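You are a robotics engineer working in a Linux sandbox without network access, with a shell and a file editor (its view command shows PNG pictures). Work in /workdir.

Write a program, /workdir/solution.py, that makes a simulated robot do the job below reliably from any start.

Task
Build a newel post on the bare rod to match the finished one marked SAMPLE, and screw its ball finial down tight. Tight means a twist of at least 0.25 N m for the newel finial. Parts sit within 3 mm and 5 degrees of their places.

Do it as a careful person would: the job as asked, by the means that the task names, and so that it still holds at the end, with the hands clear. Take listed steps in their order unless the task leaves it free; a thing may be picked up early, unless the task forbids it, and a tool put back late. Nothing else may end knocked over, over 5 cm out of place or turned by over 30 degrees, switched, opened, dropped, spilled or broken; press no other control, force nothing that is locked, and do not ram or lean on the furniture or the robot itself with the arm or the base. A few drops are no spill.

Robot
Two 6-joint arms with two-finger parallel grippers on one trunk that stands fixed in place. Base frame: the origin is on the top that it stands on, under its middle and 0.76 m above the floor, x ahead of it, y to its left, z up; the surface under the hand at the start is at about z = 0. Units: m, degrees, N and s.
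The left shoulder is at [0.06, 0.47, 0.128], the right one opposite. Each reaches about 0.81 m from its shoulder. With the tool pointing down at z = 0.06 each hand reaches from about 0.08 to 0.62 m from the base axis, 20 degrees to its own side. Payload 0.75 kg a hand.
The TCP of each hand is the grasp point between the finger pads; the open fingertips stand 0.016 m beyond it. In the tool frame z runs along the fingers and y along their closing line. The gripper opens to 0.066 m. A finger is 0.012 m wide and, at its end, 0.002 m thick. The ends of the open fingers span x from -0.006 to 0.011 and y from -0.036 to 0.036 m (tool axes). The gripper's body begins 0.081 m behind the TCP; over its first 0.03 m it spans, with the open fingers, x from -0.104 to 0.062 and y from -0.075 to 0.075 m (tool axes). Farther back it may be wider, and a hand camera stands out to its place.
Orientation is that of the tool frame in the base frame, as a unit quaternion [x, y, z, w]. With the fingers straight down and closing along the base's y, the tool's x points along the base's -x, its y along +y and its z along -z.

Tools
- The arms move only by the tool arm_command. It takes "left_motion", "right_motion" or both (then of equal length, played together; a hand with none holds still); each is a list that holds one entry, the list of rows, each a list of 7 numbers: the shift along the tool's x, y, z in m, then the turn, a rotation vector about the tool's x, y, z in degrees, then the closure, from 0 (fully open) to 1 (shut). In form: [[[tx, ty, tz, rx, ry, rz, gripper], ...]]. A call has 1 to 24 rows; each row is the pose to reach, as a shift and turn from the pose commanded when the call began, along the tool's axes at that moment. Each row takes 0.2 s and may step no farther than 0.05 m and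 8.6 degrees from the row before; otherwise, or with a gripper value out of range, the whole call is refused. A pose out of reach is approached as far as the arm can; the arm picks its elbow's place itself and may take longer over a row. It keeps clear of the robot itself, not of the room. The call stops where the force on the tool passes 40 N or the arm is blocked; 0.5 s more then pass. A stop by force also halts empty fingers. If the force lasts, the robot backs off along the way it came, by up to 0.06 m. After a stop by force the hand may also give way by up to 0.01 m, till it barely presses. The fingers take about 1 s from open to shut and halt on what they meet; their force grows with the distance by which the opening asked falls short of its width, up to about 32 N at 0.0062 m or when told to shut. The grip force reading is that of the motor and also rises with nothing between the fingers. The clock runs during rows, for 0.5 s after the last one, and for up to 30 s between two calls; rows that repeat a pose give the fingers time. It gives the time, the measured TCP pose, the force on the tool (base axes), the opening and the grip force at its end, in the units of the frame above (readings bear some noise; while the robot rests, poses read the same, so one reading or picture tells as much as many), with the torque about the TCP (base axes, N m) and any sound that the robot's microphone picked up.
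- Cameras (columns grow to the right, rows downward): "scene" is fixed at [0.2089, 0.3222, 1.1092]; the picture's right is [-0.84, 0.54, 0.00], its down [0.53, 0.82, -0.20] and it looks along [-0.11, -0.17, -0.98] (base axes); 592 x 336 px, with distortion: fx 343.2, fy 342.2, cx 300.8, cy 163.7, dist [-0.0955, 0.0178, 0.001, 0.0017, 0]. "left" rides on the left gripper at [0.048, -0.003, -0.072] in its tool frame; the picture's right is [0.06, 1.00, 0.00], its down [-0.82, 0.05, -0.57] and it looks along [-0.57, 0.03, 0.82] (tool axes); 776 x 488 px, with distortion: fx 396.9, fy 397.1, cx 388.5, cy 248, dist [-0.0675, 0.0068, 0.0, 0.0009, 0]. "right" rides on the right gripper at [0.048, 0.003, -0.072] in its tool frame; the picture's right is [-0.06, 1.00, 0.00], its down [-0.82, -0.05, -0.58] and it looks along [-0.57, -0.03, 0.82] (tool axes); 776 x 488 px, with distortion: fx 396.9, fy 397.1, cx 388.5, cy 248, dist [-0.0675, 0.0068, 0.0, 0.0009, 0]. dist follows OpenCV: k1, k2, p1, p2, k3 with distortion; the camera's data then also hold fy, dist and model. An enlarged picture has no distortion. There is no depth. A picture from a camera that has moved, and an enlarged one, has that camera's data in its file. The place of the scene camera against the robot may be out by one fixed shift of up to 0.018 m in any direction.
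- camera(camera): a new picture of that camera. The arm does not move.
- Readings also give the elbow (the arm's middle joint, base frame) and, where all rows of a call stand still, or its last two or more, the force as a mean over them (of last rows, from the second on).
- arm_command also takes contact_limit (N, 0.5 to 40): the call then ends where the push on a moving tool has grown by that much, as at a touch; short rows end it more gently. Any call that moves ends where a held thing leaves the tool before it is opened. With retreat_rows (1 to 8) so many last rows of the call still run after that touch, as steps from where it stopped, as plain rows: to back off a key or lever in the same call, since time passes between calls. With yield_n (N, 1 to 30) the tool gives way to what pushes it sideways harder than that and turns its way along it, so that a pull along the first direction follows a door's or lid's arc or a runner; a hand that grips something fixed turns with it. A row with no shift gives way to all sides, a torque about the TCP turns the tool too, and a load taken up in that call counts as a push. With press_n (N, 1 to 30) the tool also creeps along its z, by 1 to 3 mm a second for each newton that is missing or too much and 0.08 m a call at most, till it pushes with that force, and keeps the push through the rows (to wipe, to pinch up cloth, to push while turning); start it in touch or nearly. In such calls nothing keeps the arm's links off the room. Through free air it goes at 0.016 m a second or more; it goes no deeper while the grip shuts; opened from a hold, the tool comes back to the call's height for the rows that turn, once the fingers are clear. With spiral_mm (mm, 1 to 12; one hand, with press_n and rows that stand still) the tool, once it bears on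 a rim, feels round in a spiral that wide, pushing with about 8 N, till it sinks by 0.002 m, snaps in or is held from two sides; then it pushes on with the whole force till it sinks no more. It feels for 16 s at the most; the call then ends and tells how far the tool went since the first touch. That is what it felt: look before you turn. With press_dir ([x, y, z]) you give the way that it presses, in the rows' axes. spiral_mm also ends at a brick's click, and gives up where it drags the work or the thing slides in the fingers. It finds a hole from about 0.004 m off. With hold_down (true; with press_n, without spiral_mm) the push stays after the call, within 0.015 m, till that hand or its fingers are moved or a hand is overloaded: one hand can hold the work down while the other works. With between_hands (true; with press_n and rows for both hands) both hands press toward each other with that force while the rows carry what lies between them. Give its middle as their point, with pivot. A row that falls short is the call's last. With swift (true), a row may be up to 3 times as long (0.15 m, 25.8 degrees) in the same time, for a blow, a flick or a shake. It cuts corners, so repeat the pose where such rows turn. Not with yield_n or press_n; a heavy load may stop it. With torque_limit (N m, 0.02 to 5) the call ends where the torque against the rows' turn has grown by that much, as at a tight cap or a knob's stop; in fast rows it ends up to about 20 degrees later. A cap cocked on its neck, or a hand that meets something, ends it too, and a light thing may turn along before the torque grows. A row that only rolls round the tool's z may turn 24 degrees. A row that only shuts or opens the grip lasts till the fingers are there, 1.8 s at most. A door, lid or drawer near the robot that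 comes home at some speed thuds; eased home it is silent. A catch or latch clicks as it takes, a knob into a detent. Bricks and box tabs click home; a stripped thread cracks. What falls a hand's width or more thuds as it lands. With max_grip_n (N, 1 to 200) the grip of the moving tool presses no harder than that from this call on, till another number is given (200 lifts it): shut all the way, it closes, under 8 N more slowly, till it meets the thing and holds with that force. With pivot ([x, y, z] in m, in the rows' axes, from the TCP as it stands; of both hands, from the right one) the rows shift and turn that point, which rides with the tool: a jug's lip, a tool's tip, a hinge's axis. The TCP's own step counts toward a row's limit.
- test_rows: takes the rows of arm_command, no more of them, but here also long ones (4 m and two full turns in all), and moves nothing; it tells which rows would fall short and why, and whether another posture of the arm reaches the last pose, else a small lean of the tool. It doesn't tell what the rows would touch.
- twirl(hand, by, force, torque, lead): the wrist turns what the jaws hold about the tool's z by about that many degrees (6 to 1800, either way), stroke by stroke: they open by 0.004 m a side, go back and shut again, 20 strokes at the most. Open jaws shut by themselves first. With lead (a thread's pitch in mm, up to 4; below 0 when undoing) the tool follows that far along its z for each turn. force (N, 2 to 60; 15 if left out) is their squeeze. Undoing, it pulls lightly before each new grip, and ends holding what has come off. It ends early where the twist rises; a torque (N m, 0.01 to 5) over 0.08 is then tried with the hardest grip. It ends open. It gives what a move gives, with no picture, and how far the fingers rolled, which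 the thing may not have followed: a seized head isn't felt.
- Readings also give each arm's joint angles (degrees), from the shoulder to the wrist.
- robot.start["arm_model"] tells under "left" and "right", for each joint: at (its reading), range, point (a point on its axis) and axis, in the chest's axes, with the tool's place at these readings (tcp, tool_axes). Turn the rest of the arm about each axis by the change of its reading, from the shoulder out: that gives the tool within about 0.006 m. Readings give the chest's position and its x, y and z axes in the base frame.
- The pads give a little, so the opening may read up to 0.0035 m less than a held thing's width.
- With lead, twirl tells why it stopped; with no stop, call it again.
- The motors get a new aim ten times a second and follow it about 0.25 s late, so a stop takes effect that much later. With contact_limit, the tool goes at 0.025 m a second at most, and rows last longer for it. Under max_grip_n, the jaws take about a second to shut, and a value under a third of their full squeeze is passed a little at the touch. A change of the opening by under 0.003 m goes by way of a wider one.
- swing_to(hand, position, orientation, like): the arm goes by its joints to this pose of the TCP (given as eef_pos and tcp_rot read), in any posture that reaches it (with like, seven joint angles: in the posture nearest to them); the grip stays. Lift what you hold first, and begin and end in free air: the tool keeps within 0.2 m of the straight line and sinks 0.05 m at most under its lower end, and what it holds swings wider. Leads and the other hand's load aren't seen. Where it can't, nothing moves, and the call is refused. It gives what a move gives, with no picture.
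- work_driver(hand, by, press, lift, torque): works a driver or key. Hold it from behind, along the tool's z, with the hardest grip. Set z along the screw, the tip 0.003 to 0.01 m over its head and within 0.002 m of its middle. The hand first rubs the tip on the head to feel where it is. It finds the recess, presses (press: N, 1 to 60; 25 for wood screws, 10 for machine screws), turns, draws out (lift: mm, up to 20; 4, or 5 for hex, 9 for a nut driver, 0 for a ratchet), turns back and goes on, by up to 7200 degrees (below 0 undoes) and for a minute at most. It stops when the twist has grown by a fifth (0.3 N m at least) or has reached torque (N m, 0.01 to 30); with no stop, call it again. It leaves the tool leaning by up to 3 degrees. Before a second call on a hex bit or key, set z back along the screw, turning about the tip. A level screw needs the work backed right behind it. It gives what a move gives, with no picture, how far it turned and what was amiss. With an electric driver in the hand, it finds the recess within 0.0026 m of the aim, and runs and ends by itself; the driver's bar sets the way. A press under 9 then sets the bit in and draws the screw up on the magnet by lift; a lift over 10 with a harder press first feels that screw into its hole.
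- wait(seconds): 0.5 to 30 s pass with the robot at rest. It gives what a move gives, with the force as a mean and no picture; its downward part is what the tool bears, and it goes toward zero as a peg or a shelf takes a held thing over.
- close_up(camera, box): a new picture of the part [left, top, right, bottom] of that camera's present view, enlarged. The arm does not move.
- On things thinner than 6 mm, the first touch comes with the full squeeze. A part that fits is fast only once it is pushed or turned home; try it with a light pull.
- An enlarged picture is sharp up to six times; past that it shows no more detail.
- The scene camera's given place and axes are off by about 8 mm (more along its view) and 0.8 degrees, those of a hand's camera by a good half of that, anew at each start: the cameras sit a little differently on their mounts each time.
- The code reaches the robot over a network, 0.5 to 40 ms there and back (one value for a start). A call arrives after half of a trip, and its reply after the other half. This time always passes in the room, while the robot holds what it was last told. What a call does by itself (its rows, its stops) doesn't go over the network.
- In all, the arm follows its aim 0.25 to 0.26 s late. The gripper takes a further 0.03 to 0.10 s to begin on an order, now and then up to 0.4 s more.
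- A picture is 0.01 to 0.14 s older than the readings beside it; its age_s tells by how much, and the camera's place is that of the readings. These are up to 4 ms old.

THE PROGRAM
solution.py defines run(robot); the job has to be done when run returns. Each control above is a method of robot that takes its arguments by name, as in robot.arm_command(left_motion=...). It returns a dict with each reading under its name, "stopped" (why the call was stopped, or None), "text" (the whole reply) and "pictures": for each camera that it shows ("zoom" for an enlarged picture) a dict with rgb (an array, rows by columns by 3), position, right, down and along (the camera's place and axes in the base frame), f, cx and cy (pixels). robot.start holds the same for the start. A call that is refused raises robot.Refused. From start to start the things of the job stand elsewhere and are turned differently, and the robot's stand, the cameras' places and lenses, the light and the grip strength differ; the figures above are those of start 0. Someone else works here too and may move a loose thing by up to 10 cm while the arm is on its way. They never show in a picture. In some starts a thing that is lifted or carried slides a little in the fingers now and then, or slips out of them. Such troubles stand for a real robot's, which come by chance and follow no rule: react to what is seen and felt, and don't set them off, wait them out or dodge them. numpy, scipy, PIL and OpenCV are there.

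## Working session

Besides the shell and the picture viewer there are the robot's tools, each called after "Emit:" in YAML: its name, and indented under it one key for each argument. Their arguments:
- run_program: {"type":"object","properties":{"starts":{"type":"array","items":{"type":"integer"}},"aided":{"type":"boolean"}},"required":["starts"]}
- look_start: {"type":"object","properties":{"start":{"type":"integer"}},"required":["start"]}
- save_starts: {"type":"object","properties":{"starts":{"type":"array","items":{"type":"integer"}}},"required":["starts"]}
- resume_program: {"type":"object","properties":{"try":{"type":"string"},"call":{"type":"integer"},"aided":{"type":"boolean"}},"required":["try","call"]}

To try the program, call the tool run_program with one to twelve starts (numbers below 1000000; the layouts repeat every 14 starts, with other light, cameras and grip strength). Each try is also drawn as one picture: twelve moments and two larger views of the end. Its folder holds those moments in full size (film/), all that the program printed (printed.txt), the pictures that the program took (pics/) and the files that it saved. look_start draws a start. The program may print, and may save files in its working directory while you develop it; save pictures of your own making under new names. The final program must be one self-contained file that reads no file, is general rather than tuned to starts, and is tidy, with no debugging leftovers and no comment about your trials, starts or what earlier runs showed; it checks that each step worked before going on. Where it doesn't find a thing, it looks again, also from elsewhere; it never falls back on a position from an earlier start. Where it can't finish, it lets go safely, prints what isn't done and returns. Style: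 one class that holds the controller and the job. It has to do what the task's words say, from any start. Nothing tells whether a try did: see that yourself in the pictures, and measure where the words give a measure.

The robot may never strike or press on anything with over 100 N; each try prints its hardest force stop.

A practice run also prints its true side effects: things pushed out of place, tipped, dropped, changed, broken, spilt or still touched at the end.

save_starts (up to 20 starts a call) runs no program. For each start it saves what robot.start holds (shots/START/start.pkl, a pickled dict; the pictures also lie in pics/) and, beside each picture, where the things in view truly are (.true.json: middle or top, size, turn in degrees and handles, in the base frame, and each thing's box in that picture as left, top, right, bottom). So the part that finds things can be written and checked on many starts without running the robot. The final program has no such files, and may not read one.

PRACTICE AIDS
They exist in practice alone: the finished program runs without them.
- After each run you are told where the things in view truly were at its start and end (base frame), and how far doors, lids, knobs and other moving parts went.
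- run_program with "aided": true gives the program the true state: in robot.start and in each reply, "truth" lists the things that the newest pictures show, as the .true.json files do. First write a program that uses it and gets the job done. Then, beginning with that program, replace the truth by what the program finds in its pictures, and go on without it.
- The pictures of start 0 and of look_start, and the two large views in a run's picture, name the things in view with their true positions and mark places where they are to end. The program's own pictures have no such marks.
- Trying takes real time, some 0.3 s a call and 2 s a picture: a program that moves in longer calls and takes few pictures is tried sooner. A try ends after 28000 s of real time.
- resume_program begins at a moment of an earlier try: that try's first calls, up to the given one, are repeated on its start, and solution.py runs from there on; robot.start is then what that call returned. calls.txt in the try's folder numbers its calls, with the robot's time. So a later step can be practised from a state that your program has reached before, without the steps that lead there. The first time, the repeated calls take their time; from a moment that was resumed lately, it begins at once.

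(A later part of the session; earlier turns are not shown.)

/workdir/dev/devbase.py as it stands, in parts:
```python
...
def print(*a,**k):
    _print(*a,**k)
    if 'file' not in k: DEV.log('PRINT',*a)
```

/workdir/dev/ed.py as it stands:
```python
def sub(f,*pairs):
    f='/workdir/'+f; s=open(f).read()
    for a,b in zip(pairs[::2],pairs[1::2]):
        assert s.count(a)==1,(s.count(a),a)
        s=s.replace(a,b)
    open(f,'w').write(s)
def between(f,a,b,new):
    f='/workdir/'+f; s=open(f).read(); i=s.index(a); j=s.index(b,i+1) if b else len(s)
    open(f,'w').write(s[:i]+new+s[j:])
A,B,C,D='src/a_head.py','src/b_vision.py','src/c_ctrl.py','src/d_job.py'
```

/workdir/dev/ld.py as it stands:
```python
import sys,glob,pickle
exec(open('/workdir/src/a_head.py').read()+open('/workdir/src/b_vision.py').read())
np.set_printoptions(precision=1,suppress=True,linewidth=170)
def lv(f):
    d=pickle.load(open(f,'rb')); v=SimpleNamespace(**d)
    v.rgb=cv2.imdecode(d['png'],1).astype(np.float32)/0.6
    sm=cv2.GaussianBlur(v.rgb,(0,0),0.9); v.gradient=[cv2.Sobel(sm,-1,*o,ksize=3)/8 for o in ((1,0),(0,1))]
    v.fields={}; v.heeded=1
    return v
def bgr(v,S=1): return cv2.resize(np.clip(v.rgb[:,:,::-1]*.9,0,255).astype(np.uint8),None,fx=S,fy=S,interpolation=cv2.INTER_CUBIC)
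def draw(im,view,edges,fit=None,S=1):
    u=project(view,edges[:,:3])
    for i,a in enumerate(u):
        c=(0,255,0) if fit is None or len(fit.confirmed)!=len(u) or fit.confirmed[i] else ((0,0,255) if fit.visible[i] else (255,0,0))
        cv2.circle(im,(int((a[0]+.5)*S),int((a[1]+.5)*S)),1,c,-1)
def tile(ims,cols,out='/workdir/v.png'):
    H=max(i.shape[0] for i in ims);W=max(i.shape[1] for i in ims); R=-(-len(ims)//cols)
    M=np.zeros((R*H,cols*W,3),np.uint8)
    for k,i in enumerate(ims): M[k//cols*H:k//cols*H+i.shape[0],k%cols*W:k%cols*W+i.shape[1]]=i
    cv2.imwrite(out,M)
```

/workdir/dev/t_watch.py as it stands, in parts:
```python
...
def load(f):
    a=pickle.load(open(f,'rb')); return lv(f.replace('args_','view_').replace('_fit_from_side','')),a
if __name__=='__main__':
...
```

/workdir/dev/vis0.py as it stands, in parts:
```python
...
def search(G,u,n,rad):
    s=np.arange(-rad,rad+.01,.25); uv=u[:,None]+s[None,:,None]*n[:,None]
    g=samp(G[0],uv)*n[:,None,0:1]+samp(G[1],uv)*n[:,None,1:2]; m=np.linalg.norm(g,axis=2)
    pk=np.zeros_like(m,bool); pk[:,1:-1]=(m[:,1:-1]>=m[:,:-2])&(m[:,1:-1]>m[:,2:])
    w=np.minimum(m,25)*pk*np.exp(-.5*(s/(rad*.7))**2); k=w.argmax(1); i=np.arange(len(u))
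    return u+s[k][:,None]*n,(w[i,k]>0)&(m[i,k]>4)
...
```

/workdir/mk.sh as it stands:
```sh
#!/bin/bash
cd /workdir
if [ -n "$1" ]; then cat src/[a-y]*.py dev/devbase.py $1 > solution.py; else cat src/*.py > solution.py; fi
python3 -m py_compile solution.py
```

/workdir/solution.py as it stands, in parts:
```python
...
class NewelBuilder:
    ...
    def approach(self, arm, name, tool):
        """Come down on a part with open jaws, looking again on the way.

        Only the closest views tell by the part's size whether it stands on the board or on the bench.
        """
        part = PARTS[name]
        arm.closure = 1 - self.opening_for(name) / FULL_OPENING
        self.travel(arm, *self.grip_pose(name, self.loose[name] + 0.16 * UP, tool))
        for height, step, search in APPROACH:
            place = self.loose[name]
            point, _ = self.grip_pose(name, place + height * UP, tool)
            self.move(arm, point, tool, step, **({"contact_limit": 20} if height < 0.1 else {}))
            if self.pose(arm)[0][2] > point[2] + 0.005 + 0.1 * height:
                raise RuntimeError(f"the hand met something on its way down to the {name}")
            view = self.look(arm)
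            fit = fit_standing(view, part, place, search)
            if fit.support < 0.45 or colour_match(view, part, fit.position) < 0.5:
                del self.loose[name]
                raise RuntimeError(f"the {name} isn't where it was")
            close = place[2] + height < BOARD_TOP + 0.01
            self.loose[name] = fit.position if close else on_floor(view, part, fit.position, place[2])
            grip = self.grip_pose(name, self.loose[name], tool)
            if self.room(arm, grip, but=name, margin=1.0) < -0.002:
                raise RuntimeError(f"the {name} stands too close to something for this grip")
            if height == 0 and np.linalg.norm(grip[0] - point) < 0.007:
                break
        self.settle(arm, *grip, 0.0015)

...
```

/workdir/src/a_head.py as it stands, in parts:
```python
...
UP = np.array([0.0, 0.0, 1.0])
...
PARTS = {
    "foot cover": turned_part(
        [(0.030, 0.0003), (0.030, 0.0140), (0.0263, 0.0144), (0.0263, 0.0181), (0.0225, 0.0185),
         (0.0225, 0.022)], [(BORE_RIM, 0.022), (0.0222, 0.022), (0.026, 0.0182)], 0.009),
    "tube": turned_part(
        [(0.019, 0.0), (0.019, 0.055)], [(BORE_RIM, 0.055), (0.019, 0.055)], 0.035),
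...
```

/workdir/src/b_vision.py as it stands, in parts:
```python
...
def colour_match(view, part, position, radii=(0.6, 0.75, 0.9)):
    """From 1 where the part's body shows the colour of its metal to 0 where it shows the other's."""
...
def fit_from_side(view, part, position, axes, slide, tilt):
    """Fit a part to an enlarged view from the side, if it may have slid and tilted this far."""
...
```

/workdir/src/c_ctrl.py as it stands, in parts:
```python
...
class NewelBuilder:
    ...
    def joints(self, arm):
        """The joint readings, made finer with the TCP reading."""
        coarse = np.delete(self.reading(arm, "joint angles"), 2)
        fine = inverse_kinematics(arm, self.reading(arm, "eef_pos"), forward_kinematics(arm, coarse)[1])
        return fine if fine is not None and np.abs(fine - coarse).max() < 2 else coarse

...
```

View /workdir/v.png

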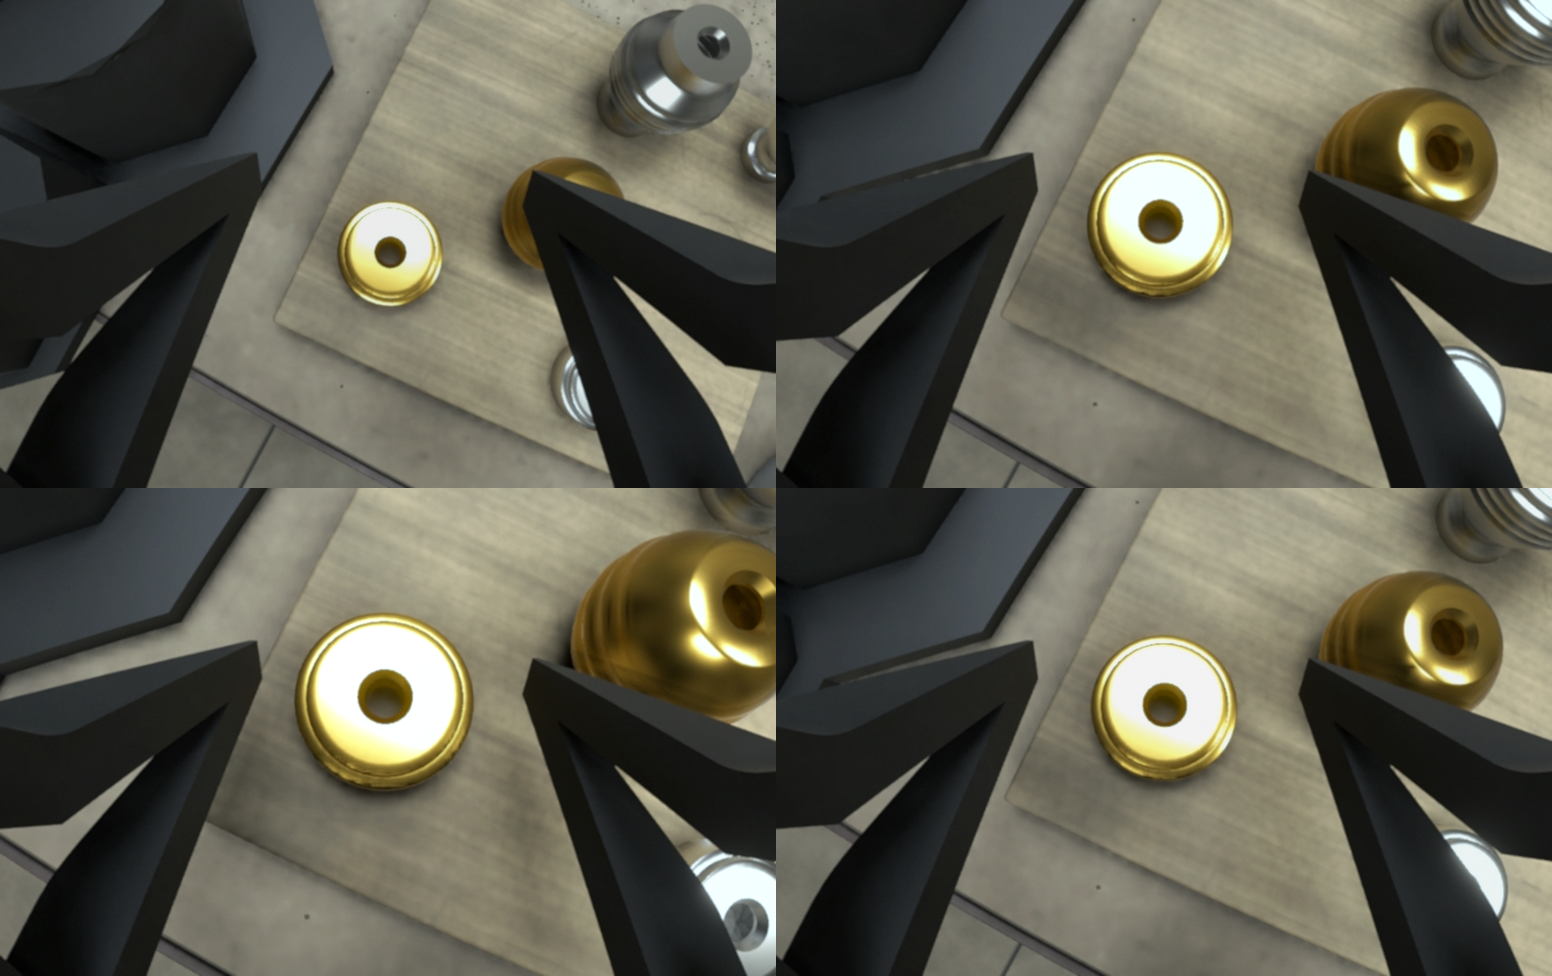

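```bash
cd /workdir && grep -h "height_on_rod\|fit_from_side" runs/036_start234/dev.log | head -8 | cut -c1-160; cat dev/devbase.py | head -120
```

```text
55 fit_from_side [-0.3  0.8  1.6] [0.8 0.  0. ] 0.61 col 1.0
58 fit_from_side [-0.  -0.2  0.3] [-0.2  0.2  0. ] 0.63 col 1.0
63 fit_from_side [ 0.4 -0.1 -0.1] [ 0.4 -0.   0. ] 0.47 col 1.0
80 fit_from_side [ 0.8 -0.7 -6.2] [0.2 0.5 0. ] 0.69 col 1.0
105 fit_from_side [1.6 0.6 2. ] [-0.3 -0.4 -0. ] 0.75 col 1.0
108 fit_from_side [ 0.1 -0.3  1.6] [-0.4 -0.3 -0. ] 0.78 col 1.0
113 fit_from_side [-0.4 -0.   0.3] [0.1 0.2 0. ] 0.77 col 1.0
125 fit_from_side [-0.4 -0.3 -5.7] [-0.4 -0.2  0. ] 0.86 col 1.0

import pickle, time, inspect, traceback, os
np.set_printoptions(precision=1,suppress=True,linewidth=200)
def who(): return '>'.join(f.function for f in inspect.stack(0)[::-1] if f.function in STEPS)
STEPS=('find_rod approach draw_plate_out find_posts calibrate read_sample survey watch_post sight_tip pick bring_over_rod thread lower sweep regrip run_down wring reach_ball free_hand is_fitted height_on_rod watch_held pivot_held travel settle rise set_jaws tighten centre_on_ball stroke park').split()
class Dev(NewelBuilder):
    def __init__(s,robot,state=None):
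        global DEV; DEV=s; s.n=0; s.jf=open('joints.log','w'); s.lf=open('dev.log','w'); s.tr={}; s.t0=time.time()
        if state is None: super().__init__(robot)
        else:
            s.__dict__.update(state); s.robot=robot; robot.start={**robot.start,'pictures':s.start0['pictures'],'arm_model':s.start0['arm_model']}
            for a in s.arms: a.backdrop=getattr(a,'backdrop',None)
        s.upd(robot.start)
    def checkpoint(s,tag):
        d={k:v for k,v in vars(s).items() if k not in ('jf','lf','robot','t0','last')}; d['start0']=getattr(s,'start0',s.robot.start)
        d['readings']={k:v for k,v in s.readings.items() if k!='pictures'}
        pickle.dump(d,open('state_%03d_%s.pkl'%(s.n,tag.replace(' ','_')),'wb'))
    def upd(s,r):
        for t in r.get('truth') or []:
            if t['name'].startswith('newel'):
                n=t['name'][6:]; old=s.tr.get(n); s.tr[n]=t
                if old and (np.linalg.norm(np.subtract(old['centre'],t['centre']))>.0025 or abs(old['tilt']-t['tilt'])>2) and not any(a.held and a.held.name==n for a in s.arms): s.log('MOVED',n,old['centre'],'->',t['centre'],'tilt',t['tilt'],'yaw',t['yaw'])
    def log(s,*a): print(s.n,*a,file=s.lf,flush=True)
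    def call(s,control,**k):
        try: r=super().call(control,**k)
        finally: s.n+=1
        s.upd(r); s.last=r
        if 'left_eef_pos' in r and control not in ('camera','close_up'):
            h=k.get('hand') or ('right' if 'right_motion' in k else 'left')
            a=s.arms[h=='right']; p,R=s.pose(a)
            extra=[l for l in r['text'].split('\n') if not l.startswith(('t:','left_','right_','chest','left joints','right joints'))]
            s.log(who(),h[0],'t',r['t'],'p',p*1000,'az %.0f lean %.1f'%tool_angles(R),'F',r[h+'_contact_force'],'Mz',r[h+'_moment'][2],'w %.1f'%(1000*r[h+'_gripper_width']),r[h+'_finger_force'],{x:y for x,y in k.items() if x not in ('left_motion','right_motion','position','orientation','like','hand')} or '',' | '.join(extra))
        return r
    def send(s,arm,poses,**o):
        q0=s.joints(arm); r=super().send(arm,poses,**o); c=inverse_kinematics(arm,*arm.command)
        if c is not None: print(s.n,arm.hand[0],s.readings['t'],int(bool(r)),len(poses),*np.round(np.r_[q0,c,s.joints(arm)],3),file=s.jf,flush=True)
        return r
    def calibrated(s,arm,picture):
        v=super().calibrated(arm,picture); d={k:x for k,x in vars(v).items() if k not in ('gradient','rgb','fields')}
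        d['png']=cv2.imencode('.png',np.clip(v.rgb*0.6,0,255).astype(np.uint8))[1]; d['truth']=dict(s.tr); d['stack']=list(s.stack); d['hand']=arm.hand; d['tool']=s.pose(arm)
        s.vn='%03d_%s'%(s.n,who().replace('>','-')); pickle.dump(d,open('view_%s.pkl'%s.vn,'wb')); return v
    def show(s,*names):
        s.call('camera',camera='scene')
        s.log('TRUTH',*[(n,s.tr[n]['centre'],s.tr[n]['tilt'],s.tr[n]['yaw']) for n in names if n in s.tr])
    def watch_held(s,arm,*a,**k):
        t0=arm.post.tip.copy(); f0,a0=s.held_pose(arm); r=super().watch_held(arm,*a,**k); f,A=s.held_pose(arm); n=arm.held.name
        tr=''
        if n in s.tr and 'foot plate' in s.tr: tr=(np.r_[s.tr[n]['centre'][:2],s.tr[n]['foot_top_z'][0]]-np.r_[s.tr['foot plate']['centre'][:2],ROD_TOP])*1000,s.tr[n]['tilt']
        s.log('WATCH',r,'corr',(f-f0)*1000,'tip',(arm.post.tip-t0)*1000,to_rotvec(A@a0.T),'foot-tip',(f-arm.post.tip)*1000,'tilt %.1f'%np.degrees(np.arccos(A[2,2])),'true',tr); return r
    def put_on(s,name):
        s.checkpoint(name); s.log('=====',name,'real %.0f'%(time.time()-s.t0)); super().put_on(name)
    def tighten(s,f):
        s.checkpoint('tighten'); s.log('===== tighten real %.0f'%(time.time()-s.t0)); return super().tighten(f)
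    def plan_strokes(s,f):
        p=super().plan_strokes(f); s.log('STROKES',p.arm.hand,p.lean,p.first,p.last,p.way_in); return p
    def see_ball(s,arm,search):
        super().see_ball(arm,search); s.log('BALL',s.loose[FINIAL]*1000,[(s.tr[n]['yaw'],s.tr[n]['foot_top_z'][0]) for n in (FINIAL,'foot plate')])
    def twist(s,p):
        t=super().twist(p); s.log('TWIST %.2f'%t); return t
    def height_on_rod(s,w,name):
        h=super().height_on_rod(w,name); s.log('HEIGHT',name,h and round(h*1000,1)); return h
    def calibrate_joints(s,*a):
        r=super().calibrate_joints(*a); s.log('CAL',r,[(arm.offsets,arm.mount_twist,arm.mount*1000) for arm in s.arms],s.rod*1000); return r
    def plan_grip(s,arm,name,f):
        t,az=super().plan_grip(arm,name,f); s.log('PLAN',name,'rod az %.0f'%az,'grip %.0f %.0f'%tool_angles(t),'room %.1f'%(1000*s.room(arm,s.grip_pose(name,s.loose[name],t),s.opening_for(name),name))); return t,az
    def survey(s,name):
        r=super().survey(name); s.log('LOOSE',{n:(np.round(p*1000).astype(int).tolist(),int(1000*np.linalg.norm(p[:2]-s.tr[n]['centre'][:2])) if n in s.tr else '') for n,p in s.loose.items()}); return r

def traced(name,fmt):
    f=globals()[name]
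    def g(*a):
        r=f(*a); DEV.log(name,fmt(r,a))
        pickle.dump([x for x in a[1:]],open('args_%s_%s.pkl'%(DEV.vn,name),'wb'))
        return r
    globals()[name]=g
traced('fit_standing',lambda f,a:'%s %.2f col %.1f'%(f.position*1000,f.support,colour_match(a[0],a[1],f.position)))
if 0: traced('fit_part',lambda f,a:'%s %.2f col %.1f'%(f.position*1000,f.support,colour_match(a[0],a[1],f.position)))
traced('fit_post',lambda f,a:'%s tip %s yaw %.1f %.2f rod %.2f plate %.2f'%(f.position*1000,f.tip*1000,bearing(f.axes[:,0]),f.support,f.rod_support,f.plate_support))
traced('fit_crown',lambda f,a:'%s %.2f'%((f.position-a[2])*1000,f.support))
traced('fit_tip',lambda f,a:'%s %.2f'%((f.position-a[1])*1000,f.support))
traced('fit_from_side',lambda f,a:'%s %s %.2f col %.1f'%((f.position-a[2])*1000,to_rotvec(f.axes@a[3].T),f.support,colour_match(a[0],a[1],f.position)))
traced('fit_sample',lambda f,a:'%s %.2f'%(f[0]==list(PARTS) or f[0],f[1]))
traced('find_plates',lambda r,a:[(f.position*1000,round(f.support,2)) for f in r])
traced('find_label',lambda r,a:r)
_print=print
def print(*a,**k):
    _print(*a,**k)
    if 'file' not in k: DEV.log('PRINT',*a)
```

```bash
cd /workdir && python3 - <<'E'
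import glob,re,collections
rows=collections.defaultdict(list)
for f in sorted(glob.glob('/workdir/runs/03[2-6]_*/dev.log')):
    L=open(f).read().split('\n')
    for i,l in enumerate(L):
        m=re.search(r'HEIGHT (.*) (\S+)$',l)
        if m:
            k=re.search(r'fit_from_side .*\] ([\d.]+) col ([\d.]+)',L[i-1])
            if k: rows[m.group(1)].append((float(k.group(1)),float(k.group(2)),m.group(2),f.split('/')[3][:3]+f.split('/')[3][9:],l.split()[0]))
for k,v in rows.items():
    print(k,len(v),'minsup',min(x[0] for x in v),[x for x in v if x[1]<0.8 or x[0]<.55 or x[2]=='None'][:12])
E
sed -n 175,188p runs/036_start238/dev.log | cut -c1-420; grep -h "out of reach" runs/03[2-6]*/dev.log | cut -c1-330
```

```text
foot cover 40 minsup 0.57 []
tube 40 minsup 0.7 []
collar 40 minsup 0.75 []
urn 40 minsup 0.7 []
bead 40 minsup 0.46 [(0.51, 1.0, '0.6', '032202', '268'), (0.5, 1.0, '1.2', '032210', '288'), (0.51, 1.0, '1.3', '032213', '261'), (0.53, 1.0, '1.0', '032216', '262'), (0.52, 1.0, '-0.0', '034218', '365'), (0.54, 1.0, '1.6', '034219', '316'), (0.54, 1.0, '1.6', '034220', '316'), (0.51, 1.0, '0.7', '034309', '314'), (0.5, 1.0, '2.4', '035221', '296'), (0.54, 1.0, '1.0', '035223', '313'), (0.53, 1.0, '1.7', '035224', '266'), (0.54, 1.0, '0.6', '035225', '279')]
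neck ring 40 minsup 0.57 []
finial 124 minsup 0.49 [(0.53, 1.0, '-0.8', '032203', '448'), (0.53, 1.0, '-0.6', '032209', '467'), (0.49, 1.0, '9.3', '032210', '376'), (0.52, 1.0, '-0.5', '032210', '483'), (0.53, 1.0, '-0.7', '032213', '439'), (0.51, 1.0, '-0.5', '035223', '508'), (0.53, 1.0, '-0.6', '035228', '468'), (0.54, 1.0, '-0.7', '035230', '464'), (0.5, 1.0, '9.2', '036233', '385'), (0.52, 1.0, '-0.6', '036239', '471'), (0.52, 1.0, '-0.6', '036244', '456')]
152 pick>approach l t 277.7 p [102.1 295.  130.2] az -155 lean 40.3 F [0.2, 0.3, 5.9] Mz -0.14 w 65.6 0.1  
153 fit_standing [ 92.  290.1   5.6] 0.89 col 1.0
154 pick>approach l t 281.2 p [101.4 294.   76.4] az -154 lean 40.3 F [1.8, 1.1, 6.0] Mz -0.21 w 65.6 0.0 {'contact_limit': 20} 
155 fit_standing [ 89.7 289.    1.1] 0.80 col 1.0
156 pick>approach l t 283.4 p [ 99.3 293.2  52.1] az -155 lean 40.2 F [2.6, 0.8, 6.2] Mz -0.15 w 65.6 0.1 {'contact_limit': 20} 
157 fit_standing [ 92.7 290.4  13.8] 0.91 col 1.0
158 pick>approach l t 285.5 p [ 99.2 293.5  37.6] az -155 lean 40.2 F [1.2, -1.7, 5.1] Mz -0.15 w 65.6 0.0 {'contact_limit': 20} left hand out of reach, approached as far as the arm can: row 5 (row 5: the arm would meet the robot's body; short by 0.003 m and 0.0 degrees)
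158 PRINT Setback: the left arm was stopped: a pose was out of reach.
159 free_hand>set_jaws l t 286.8 p [ 98.9 293.7  37.4] az -155 lean 40.2 F [0.5, -1.1, 5.7] Mz -0.17 w 65.6 0.1 {'max_grip_n': 200} 
160 free_hand>rise l t 289.8 p [ 96.5 294.6 270.9] az -155 lean 40.0 F [0.3, -0.2, -6.9] Mz 0.19 w 65.6 0.1  
161 survey>survey>travel l t 292.3 p [128.3 210.2 303.9] az -116 lean 40.0 F [-2.3, 3.4, -6.7] Mz -0.26 w 65.6 0.0  
162 LOOSE {'urn': ([161, 199, 15], 5), 'bead': ([79, 219, 15], 7), 'neck ring': ([17, 163, 15], 6), 'finial': ([171, 114, 15], 5), 'collar': ([93, 290, 15], 6)}
162 PLAN collar rod az -135 grip -155 25 room 13.5
163 watch_post>travel r t 294.9 p [ 297.3 -186.7  230.3] az -45 lean -33.7 F [-8.5, -7.8, -3.2] Mz 0.14 w 66.1 0.2  
585 tighten>tighten>set_jaws r t 875.4 p [103.  -27.2 269.2] az 170 lean 0.1 F [-1.3, -9.5, -7.2] Mz 0.0 w 66.1 0.1 {'max_grip_n': 200} right hand out of reach, approached as far as the arm can: row 1 (row 1: the arm can't take that pose from this posture; short by 0.0 m and 3.0 degrees)
158 pick>approach l t 285.5 p [ 99.2 293.5  37.6] az -155 lean 40.2 F [1.2, -1.7, 5.1] Mz -0.15 w 65.6 0.0 {'contact_limit': 20} left hand out of reach, approached as far as the arm can: row 5 (row 5: the arm would meet the robot's body; short by 0.003 m and 0.0 degrees)
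158 PRINT Setback: the left arm was stopped: a pose was out of reach.
```

```bash
cd /workdir; cat > /tmp/t2.py <<'E'
exec(open('/workdir/dev/ld.py').read())
arm=SimpleNamespace(shoulder=np.array([.06,.47,.128]),sense=1)
out=[]
for f in sorted(glob.glob('/workdir/runs/0[23]?_*/joints.log')):
    for l in open(f):
        w=l.split()
        if len(w)!=23: continue
        v=np.array(w[5:],float); c,q=v[6:12],v[12:]
        out.append((c[2],q[2],c[1],c[4],c[3],f.split('/')[3],w[0],w[1],w[3]))
out.sort(reverse=True)
def reach(e):
    a=np.array([.06,.3])+.3*np.array([np.sin(np.radians(e)),np.cos(np.radians(e))]); return np.linalg.norm(a)
for o in out[:30]: print('%.1f %.1f sh %.1f q5 %.1f q4 %.1f'%o[:5],'reach %.3f'%reach(o[0]),*o[5:])
print([l for l in open('/workdir/runs/036_start238/joints.log') if l.split()[0] in('156','158')])
E
python3 /tmp/t2.py
```

```text
167.8 162.9 sh -20.9 q5 35.7 q4 72.3 reach 0.123 020_start2 412 l 0
167.8 162.9 sh -20.9 q5 35.7 q4 72.3 reach 0.123 020_start2 411 l 0
167.2 162.0 sh -12.3 q5 30.6 q4 82.8 reach 0.127 020_start1 327 l 0
167.2 162.0 sh -12.3 q5 30.6 q4 82.8 reach 0.127 020_start1 328 l 0
166.5 162.0 sh -18.1 q5 32.9 q4 74.0 reach 0.130 020_start1 325 l 0
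166.1 161.0 sh -27.0 q5 39.9 q4 64.7 reach 0.132 020_start2 409 l 0
165.5 161.2 sh -20.8 q5 38.2 q4 71.4 reach 0.136 020_start2 398 l 0
165.5 161.1 sh -20.8 q5 38.2 q4 71.4 reach 0.136 020_start2 397 l 0
163.8 159.7 sh -24.0 q5 36.6 q4 65.7 reach 0.144 020_start1 323 l 0
162.8 159.3 sh -20.0 q5 36.7 q4 72.5 reach 0.149 020_start1 312 l 0
162.8 159.2 sh -20.0 q5 36.7 q4 72.5 reach 0.149 020_start1 311 l 0
162.7 159.1 sh -26.7 q5 42.3 q4 63.9 reach 0.150 020_start2 395 l 0
162.5 159.5 sh -21.7 q5 41.5 q4 70.7 reach 0.151 020_start2 384 l 0
162.5 159.4 sh -21.7 q5 41.5 q4 70.7 reach 0.151 020_start2 383 l 0
160.7 159.4 sh -23.6 q5 43.2 q4 68.8 reach 0.160 020_start2 370 l 0
160.7 159.2 sh -23.6 q5 43.2 q4 68.8 reach 0.160 020_start2 369 l 0
160.6 158.7 sh -27.3 q5 40.5 q4 62.8 reach 0.161 020_start1 309 l 0
160.5 158.9 sh -22.9 q5 39.7 q4 69.8 reach 0.161 020_start1 298 l 0
160.5 158.8 sh -22.9 q5 39.7 q4 69.8 reach 0.161 020_start1 297 l 0
159.8 158.1 sh -28.4 q5 45.8 q4 62.3 reach 0.164 020_start2 381 l 0
158.7 147.9 sh -35.0 q5 43.4 q4 53.9 reach 0.170 020_start1 358 l 0
158.7 147.7 sh -35.0 q5 43.4 q4 53.9 reach 0.170 020_start1 357 l 0
158.5 151.8 sh -35.4 q5 49.4 q4 54.8 reach 0.171 020_start2 407 l 0
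158.5 147.5 sh -35.0 q5 43.6 q4 53.6 reach 0.171 020_start1 348 l 0
158.5 147.4 sh -35.0 q5 43.6 q4 53.6 reach 0.171 020_start1 347 l 0
158.1 157.9 sh -29.1 q5 47.1 q4 61.4 reach 0.173 020_start2 367 l 0
158.0 147.2 sh -34.8 q5 44.2 q4 53.6 reach 0.174 020_start1 338 l 0
158.0 146.9 sh -34.8 q5 44.2 q4 53.6 reach 0.174 020_start1 337 l 0
157.9 158.0 sh -28.7 q5 43.7 q4 61.4 reach 0.174 020_start1 295 l 0
157.8 157.5 sh -17.0 q5 35.6 q4 77.6 reach 0.175 020_start2 327 l 0
['156 l 283.4 0 4 35.958 -15.394 148.0 41.26 73.891 41.64 36.9 -10.056 150.774 43.7 67.911 36.854 36.578 -10.807 150.245 43.07 68.156 37.335\n', '158 l 285.5 1 6 36.578 -10.807 150.245 43.07 68.156 37.335 36.655 -6.815 151.746 45.01 64.778 33.616 36.51 -7.559 151.257 44.306 64.897 34.006\n']
```

```bash
cd /workdir && cat > /tmp/t3.py <<'E'
exec(open('/workdir/dev/ld.py').read())
import collections
names=list(PARTS); res=collections.defaultdict(list); pos=collections.defaultdict(list)
for f in sorted(glob.glob('/workdir/runs/03[56]_*/args_*height_on_rod*fit_from_side.pkl')):
    a=pickle.load(open(f,'rb')); v=lv(f.replace('args_','view_').replace('_fit_from_side',''))
    k=len(v.stack)
    if k>=6: continue
    pos[names[k]].append(round(fit_from_side(v,*a).support,2))
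    nxt=PARTS[names[k+1]]; seat=a[1]+PARTS[names[k]].height*UP
    fit=fit_from_side(v,nxt,seat,np.eye(3),0.01,0)
    res[names[k+1]].append((round(fit.support,2),round(float(colour_match(v,nxt,fit.position)),1),round(1000*(fit.position[2]-seat[2]+.005))))
for k,v in res.items(): print(k,'neg',[tuple(map(float,x)) for x in sorted(v,reverse=True)[:4]],'pos',[float(x) for x in sorted(pos[k])[:3]])
E
python3 /tmp/t3.py
```

```text
tube neg [(0.33, 1.0, -2.0), (0.29, 1.0, -4.0), (0.27, 1.0, -4.0), (0.26, 1.0, -3.0)] pos [0.77, 0.77, 0.77]
collar neg [(0.37, 0.0, 10.0), (0.36, 0.0, 11.0), (0.31, 0.0, 3.0), (0.3, 0.0, 3.0)] pos [0.75, 0.79, 0.8]
urn neg [(0.26, 1.0, -3.0), (0.23, 1.0, -4.0), (0.23, 1.0, -4.0), (0.22, 1.0, -1.0)] pos [0.69, 0.72, 0.72]
bead neg [(0.37, 0.0, 0.0), (0.29, 0.0, 0.0), (0.29, 0.0, -1.0), (0.28, 0.0, -1.0)] pos [0.46, 0.49, 0.5]
neck ring neg [(0.38, 1.0, 8.0), (0.36, 1.0, 6.0), (0.35, 1.0, 2.0), (0.3, 1.0, 8.0)] pos [0.63, 0.63, 0.63]
finial neg [(0.28, 1.0, -2.0), (0.28, 1.0, -3.0), (0.27, 1.0, 1.0), (0.27, 1.0, -3.0)] pos []
```

```bash
cd /workdir && python3 - <<'E'
exec(open('/workdir/dev/ed.py').read())
sub(D,'''            if fit.support < 0.45 or colour_match(view, part, fit.position) < 0.5:
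                del''','''            if fit.support < 0.45 or colour_match(view, part, fit.position) < 0.25:
                del''')
sub(D,'''        if fit.support < 0.45 or colour_match(view, part, fit.position) < 0.5:
            return None''','''        if fit.support < 0.42 or colour_match(view, part, fit.position) < 0.5:
            return None''')
E
./mk.sh; awk 'length>120' solution.py | wc -l; grep -n "colour_match(view, part, fit" solution.py; grep -n -i "truth\|pickle\|open(" solution.py; cp solution.py dev/final_037.py; sed -n 325,400p solution.py
```

```text
0
1403:            if fit.support < 0.45 or colour_match(view, part, fit.position) < 0.25:
1605:        if fit.support < 0.42 or colour_match(view, part, fit.position) < 0.5:
    values = cv2.remap(image, padded, None, cv2.INTER_LINEAR, borderValue=[outside] * 4)
    return values.reshape(-1, *image.shape[2:])[:len(flat)].reshape(*pixels.shape[:-1], *image.shape[2:])


def is_visible(view, pixels):
    return sample(view.blind, pixels, outside=1) == 0


def mask_post(view, foot, stack):
    """Mark the part of a view that the parts on a rod hide."""
    rims = np.vstack([circle_edges(foot + height * UP, POST_RADIUS, 12) for height in (0, top_of(stack))])
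    cv2.fillConvexPoly(view.blind, cv2.convexHull(project(view, rims[:, :3]).astype(np.int32)), 1)


def brassiness(rgb):
    """1 for the deep yellow of brass, 0 for steel and wood."""
    red, green, blue = np.moveaxis(rgb, -1, 0)
    return np.clip(((np.minimum(red, 1.3 * green) - blue) / (red + green + blue + 30) - 0.21) / 0.06, 0, 1)


def edge_field(rgb, blur):
    """The picture's edges as vectors of length up to 1, whatever their contrast.

    A vector points at twice the angle of the edge's normal, so that it doesn't matter which
    side of the edge is the brighter.
    """
    def doubled_slope(width):
        smooth = cv2.GaussianBlur(rgb, (0, 0), width)
        slope = (cv2.Sobel(smooth, -1, 1, 0, ksize=3) + 1j * cv2.Sobel(smooth, -1, 0, 1, ksize=3)) / 8
        return (slope * slope).sum(2)

    sharp, soft = doubled_slope(blur), doubled_slope(3 * blur)
    nearby = cv2.dilate(np.abs(sharp), np.ones((2 * int(blur + 0.8) + 1,) * 2))
    field = sharp / (0.8 * nearby + 2 * np.abs(soft) + 20 / blur**2)
    return np.dstack([field.real, field.imag]).astype(np.float32)


def level_grid(centre, half, step, height):
    """A square of points round the centre, at this height."""
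    ticks = np.arange(-half, half + step / 2, step)
    x, y = np.meshgrid(centre[0] + ticks, centre[1] + ticks)
    return np.dstack([x, y, np.full_like(x, height)])


def circle_edges(centre, radius, count):
    """Points and tangents of a level circle."""
    angle = (np.arange(count) + 0.5) * 2 * np.pi / count
    out = np.stack([np.cos(angle), np.sin(angle), 0 * angle], 1)
    return np.hstack([np.asarray(centre) + radius * out, np.cross(UP, out)])


def line_edges(start, end, count):
    start, end = np.asarray(start, float), np.asarray(end, float)
    points = start + (np.arange(count)[:, None] + 0.5) / count * (end - start)
    return np.hstack([points, np.tile(unit(end - start), (count, 1))])


def plate_edges():
    corners = np.array([[1, 1], [-1, 1], [-1, -1], [1, -1], [1, 1]])
    sides = [line_edges([*a, PLATE_TOP], [*b, PLATE_TOP], 20)
             for a, b in zip(PLATE_HALF * corners, PLATE_HALF * corners[1:])]
    bolts = [circle_edges([*c, PLATE_TOP], BOLT_RADIUS, 16) for c in BOLT_OFFSET * corners[:4]]
    return np.vstack(sides + bolts)


def rod_edges(camera, bare_from):
    """The flanks and the tip of the rod, as seen from a camera placed in the plate's axes, and their weights.

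    The flanks count for less the more the camera looks along them.
    """
    distance = np.hypot(*camera[:2])
    spread = np.degrees(np.arccos(min(ROD_RADIUS / distance, 1)))
    feet = [ROD_RADIUS * heading(bearing(camera) + side * spread) for side in (-1, 1)]
    count = int(min(6 + 120 * (ROD_TOP - bare_from), 1 + 400 * distance))
    flanks = [line_edges(foot + (bare_from + 0.003) * UP, foot + (ROD_TOP - 0.001) * UP, count) for foot in feet]
    weights = np.r_[np.full(2 * count, 0.5 / max(count, 15)), np.full(24, 1 / 24)]
```

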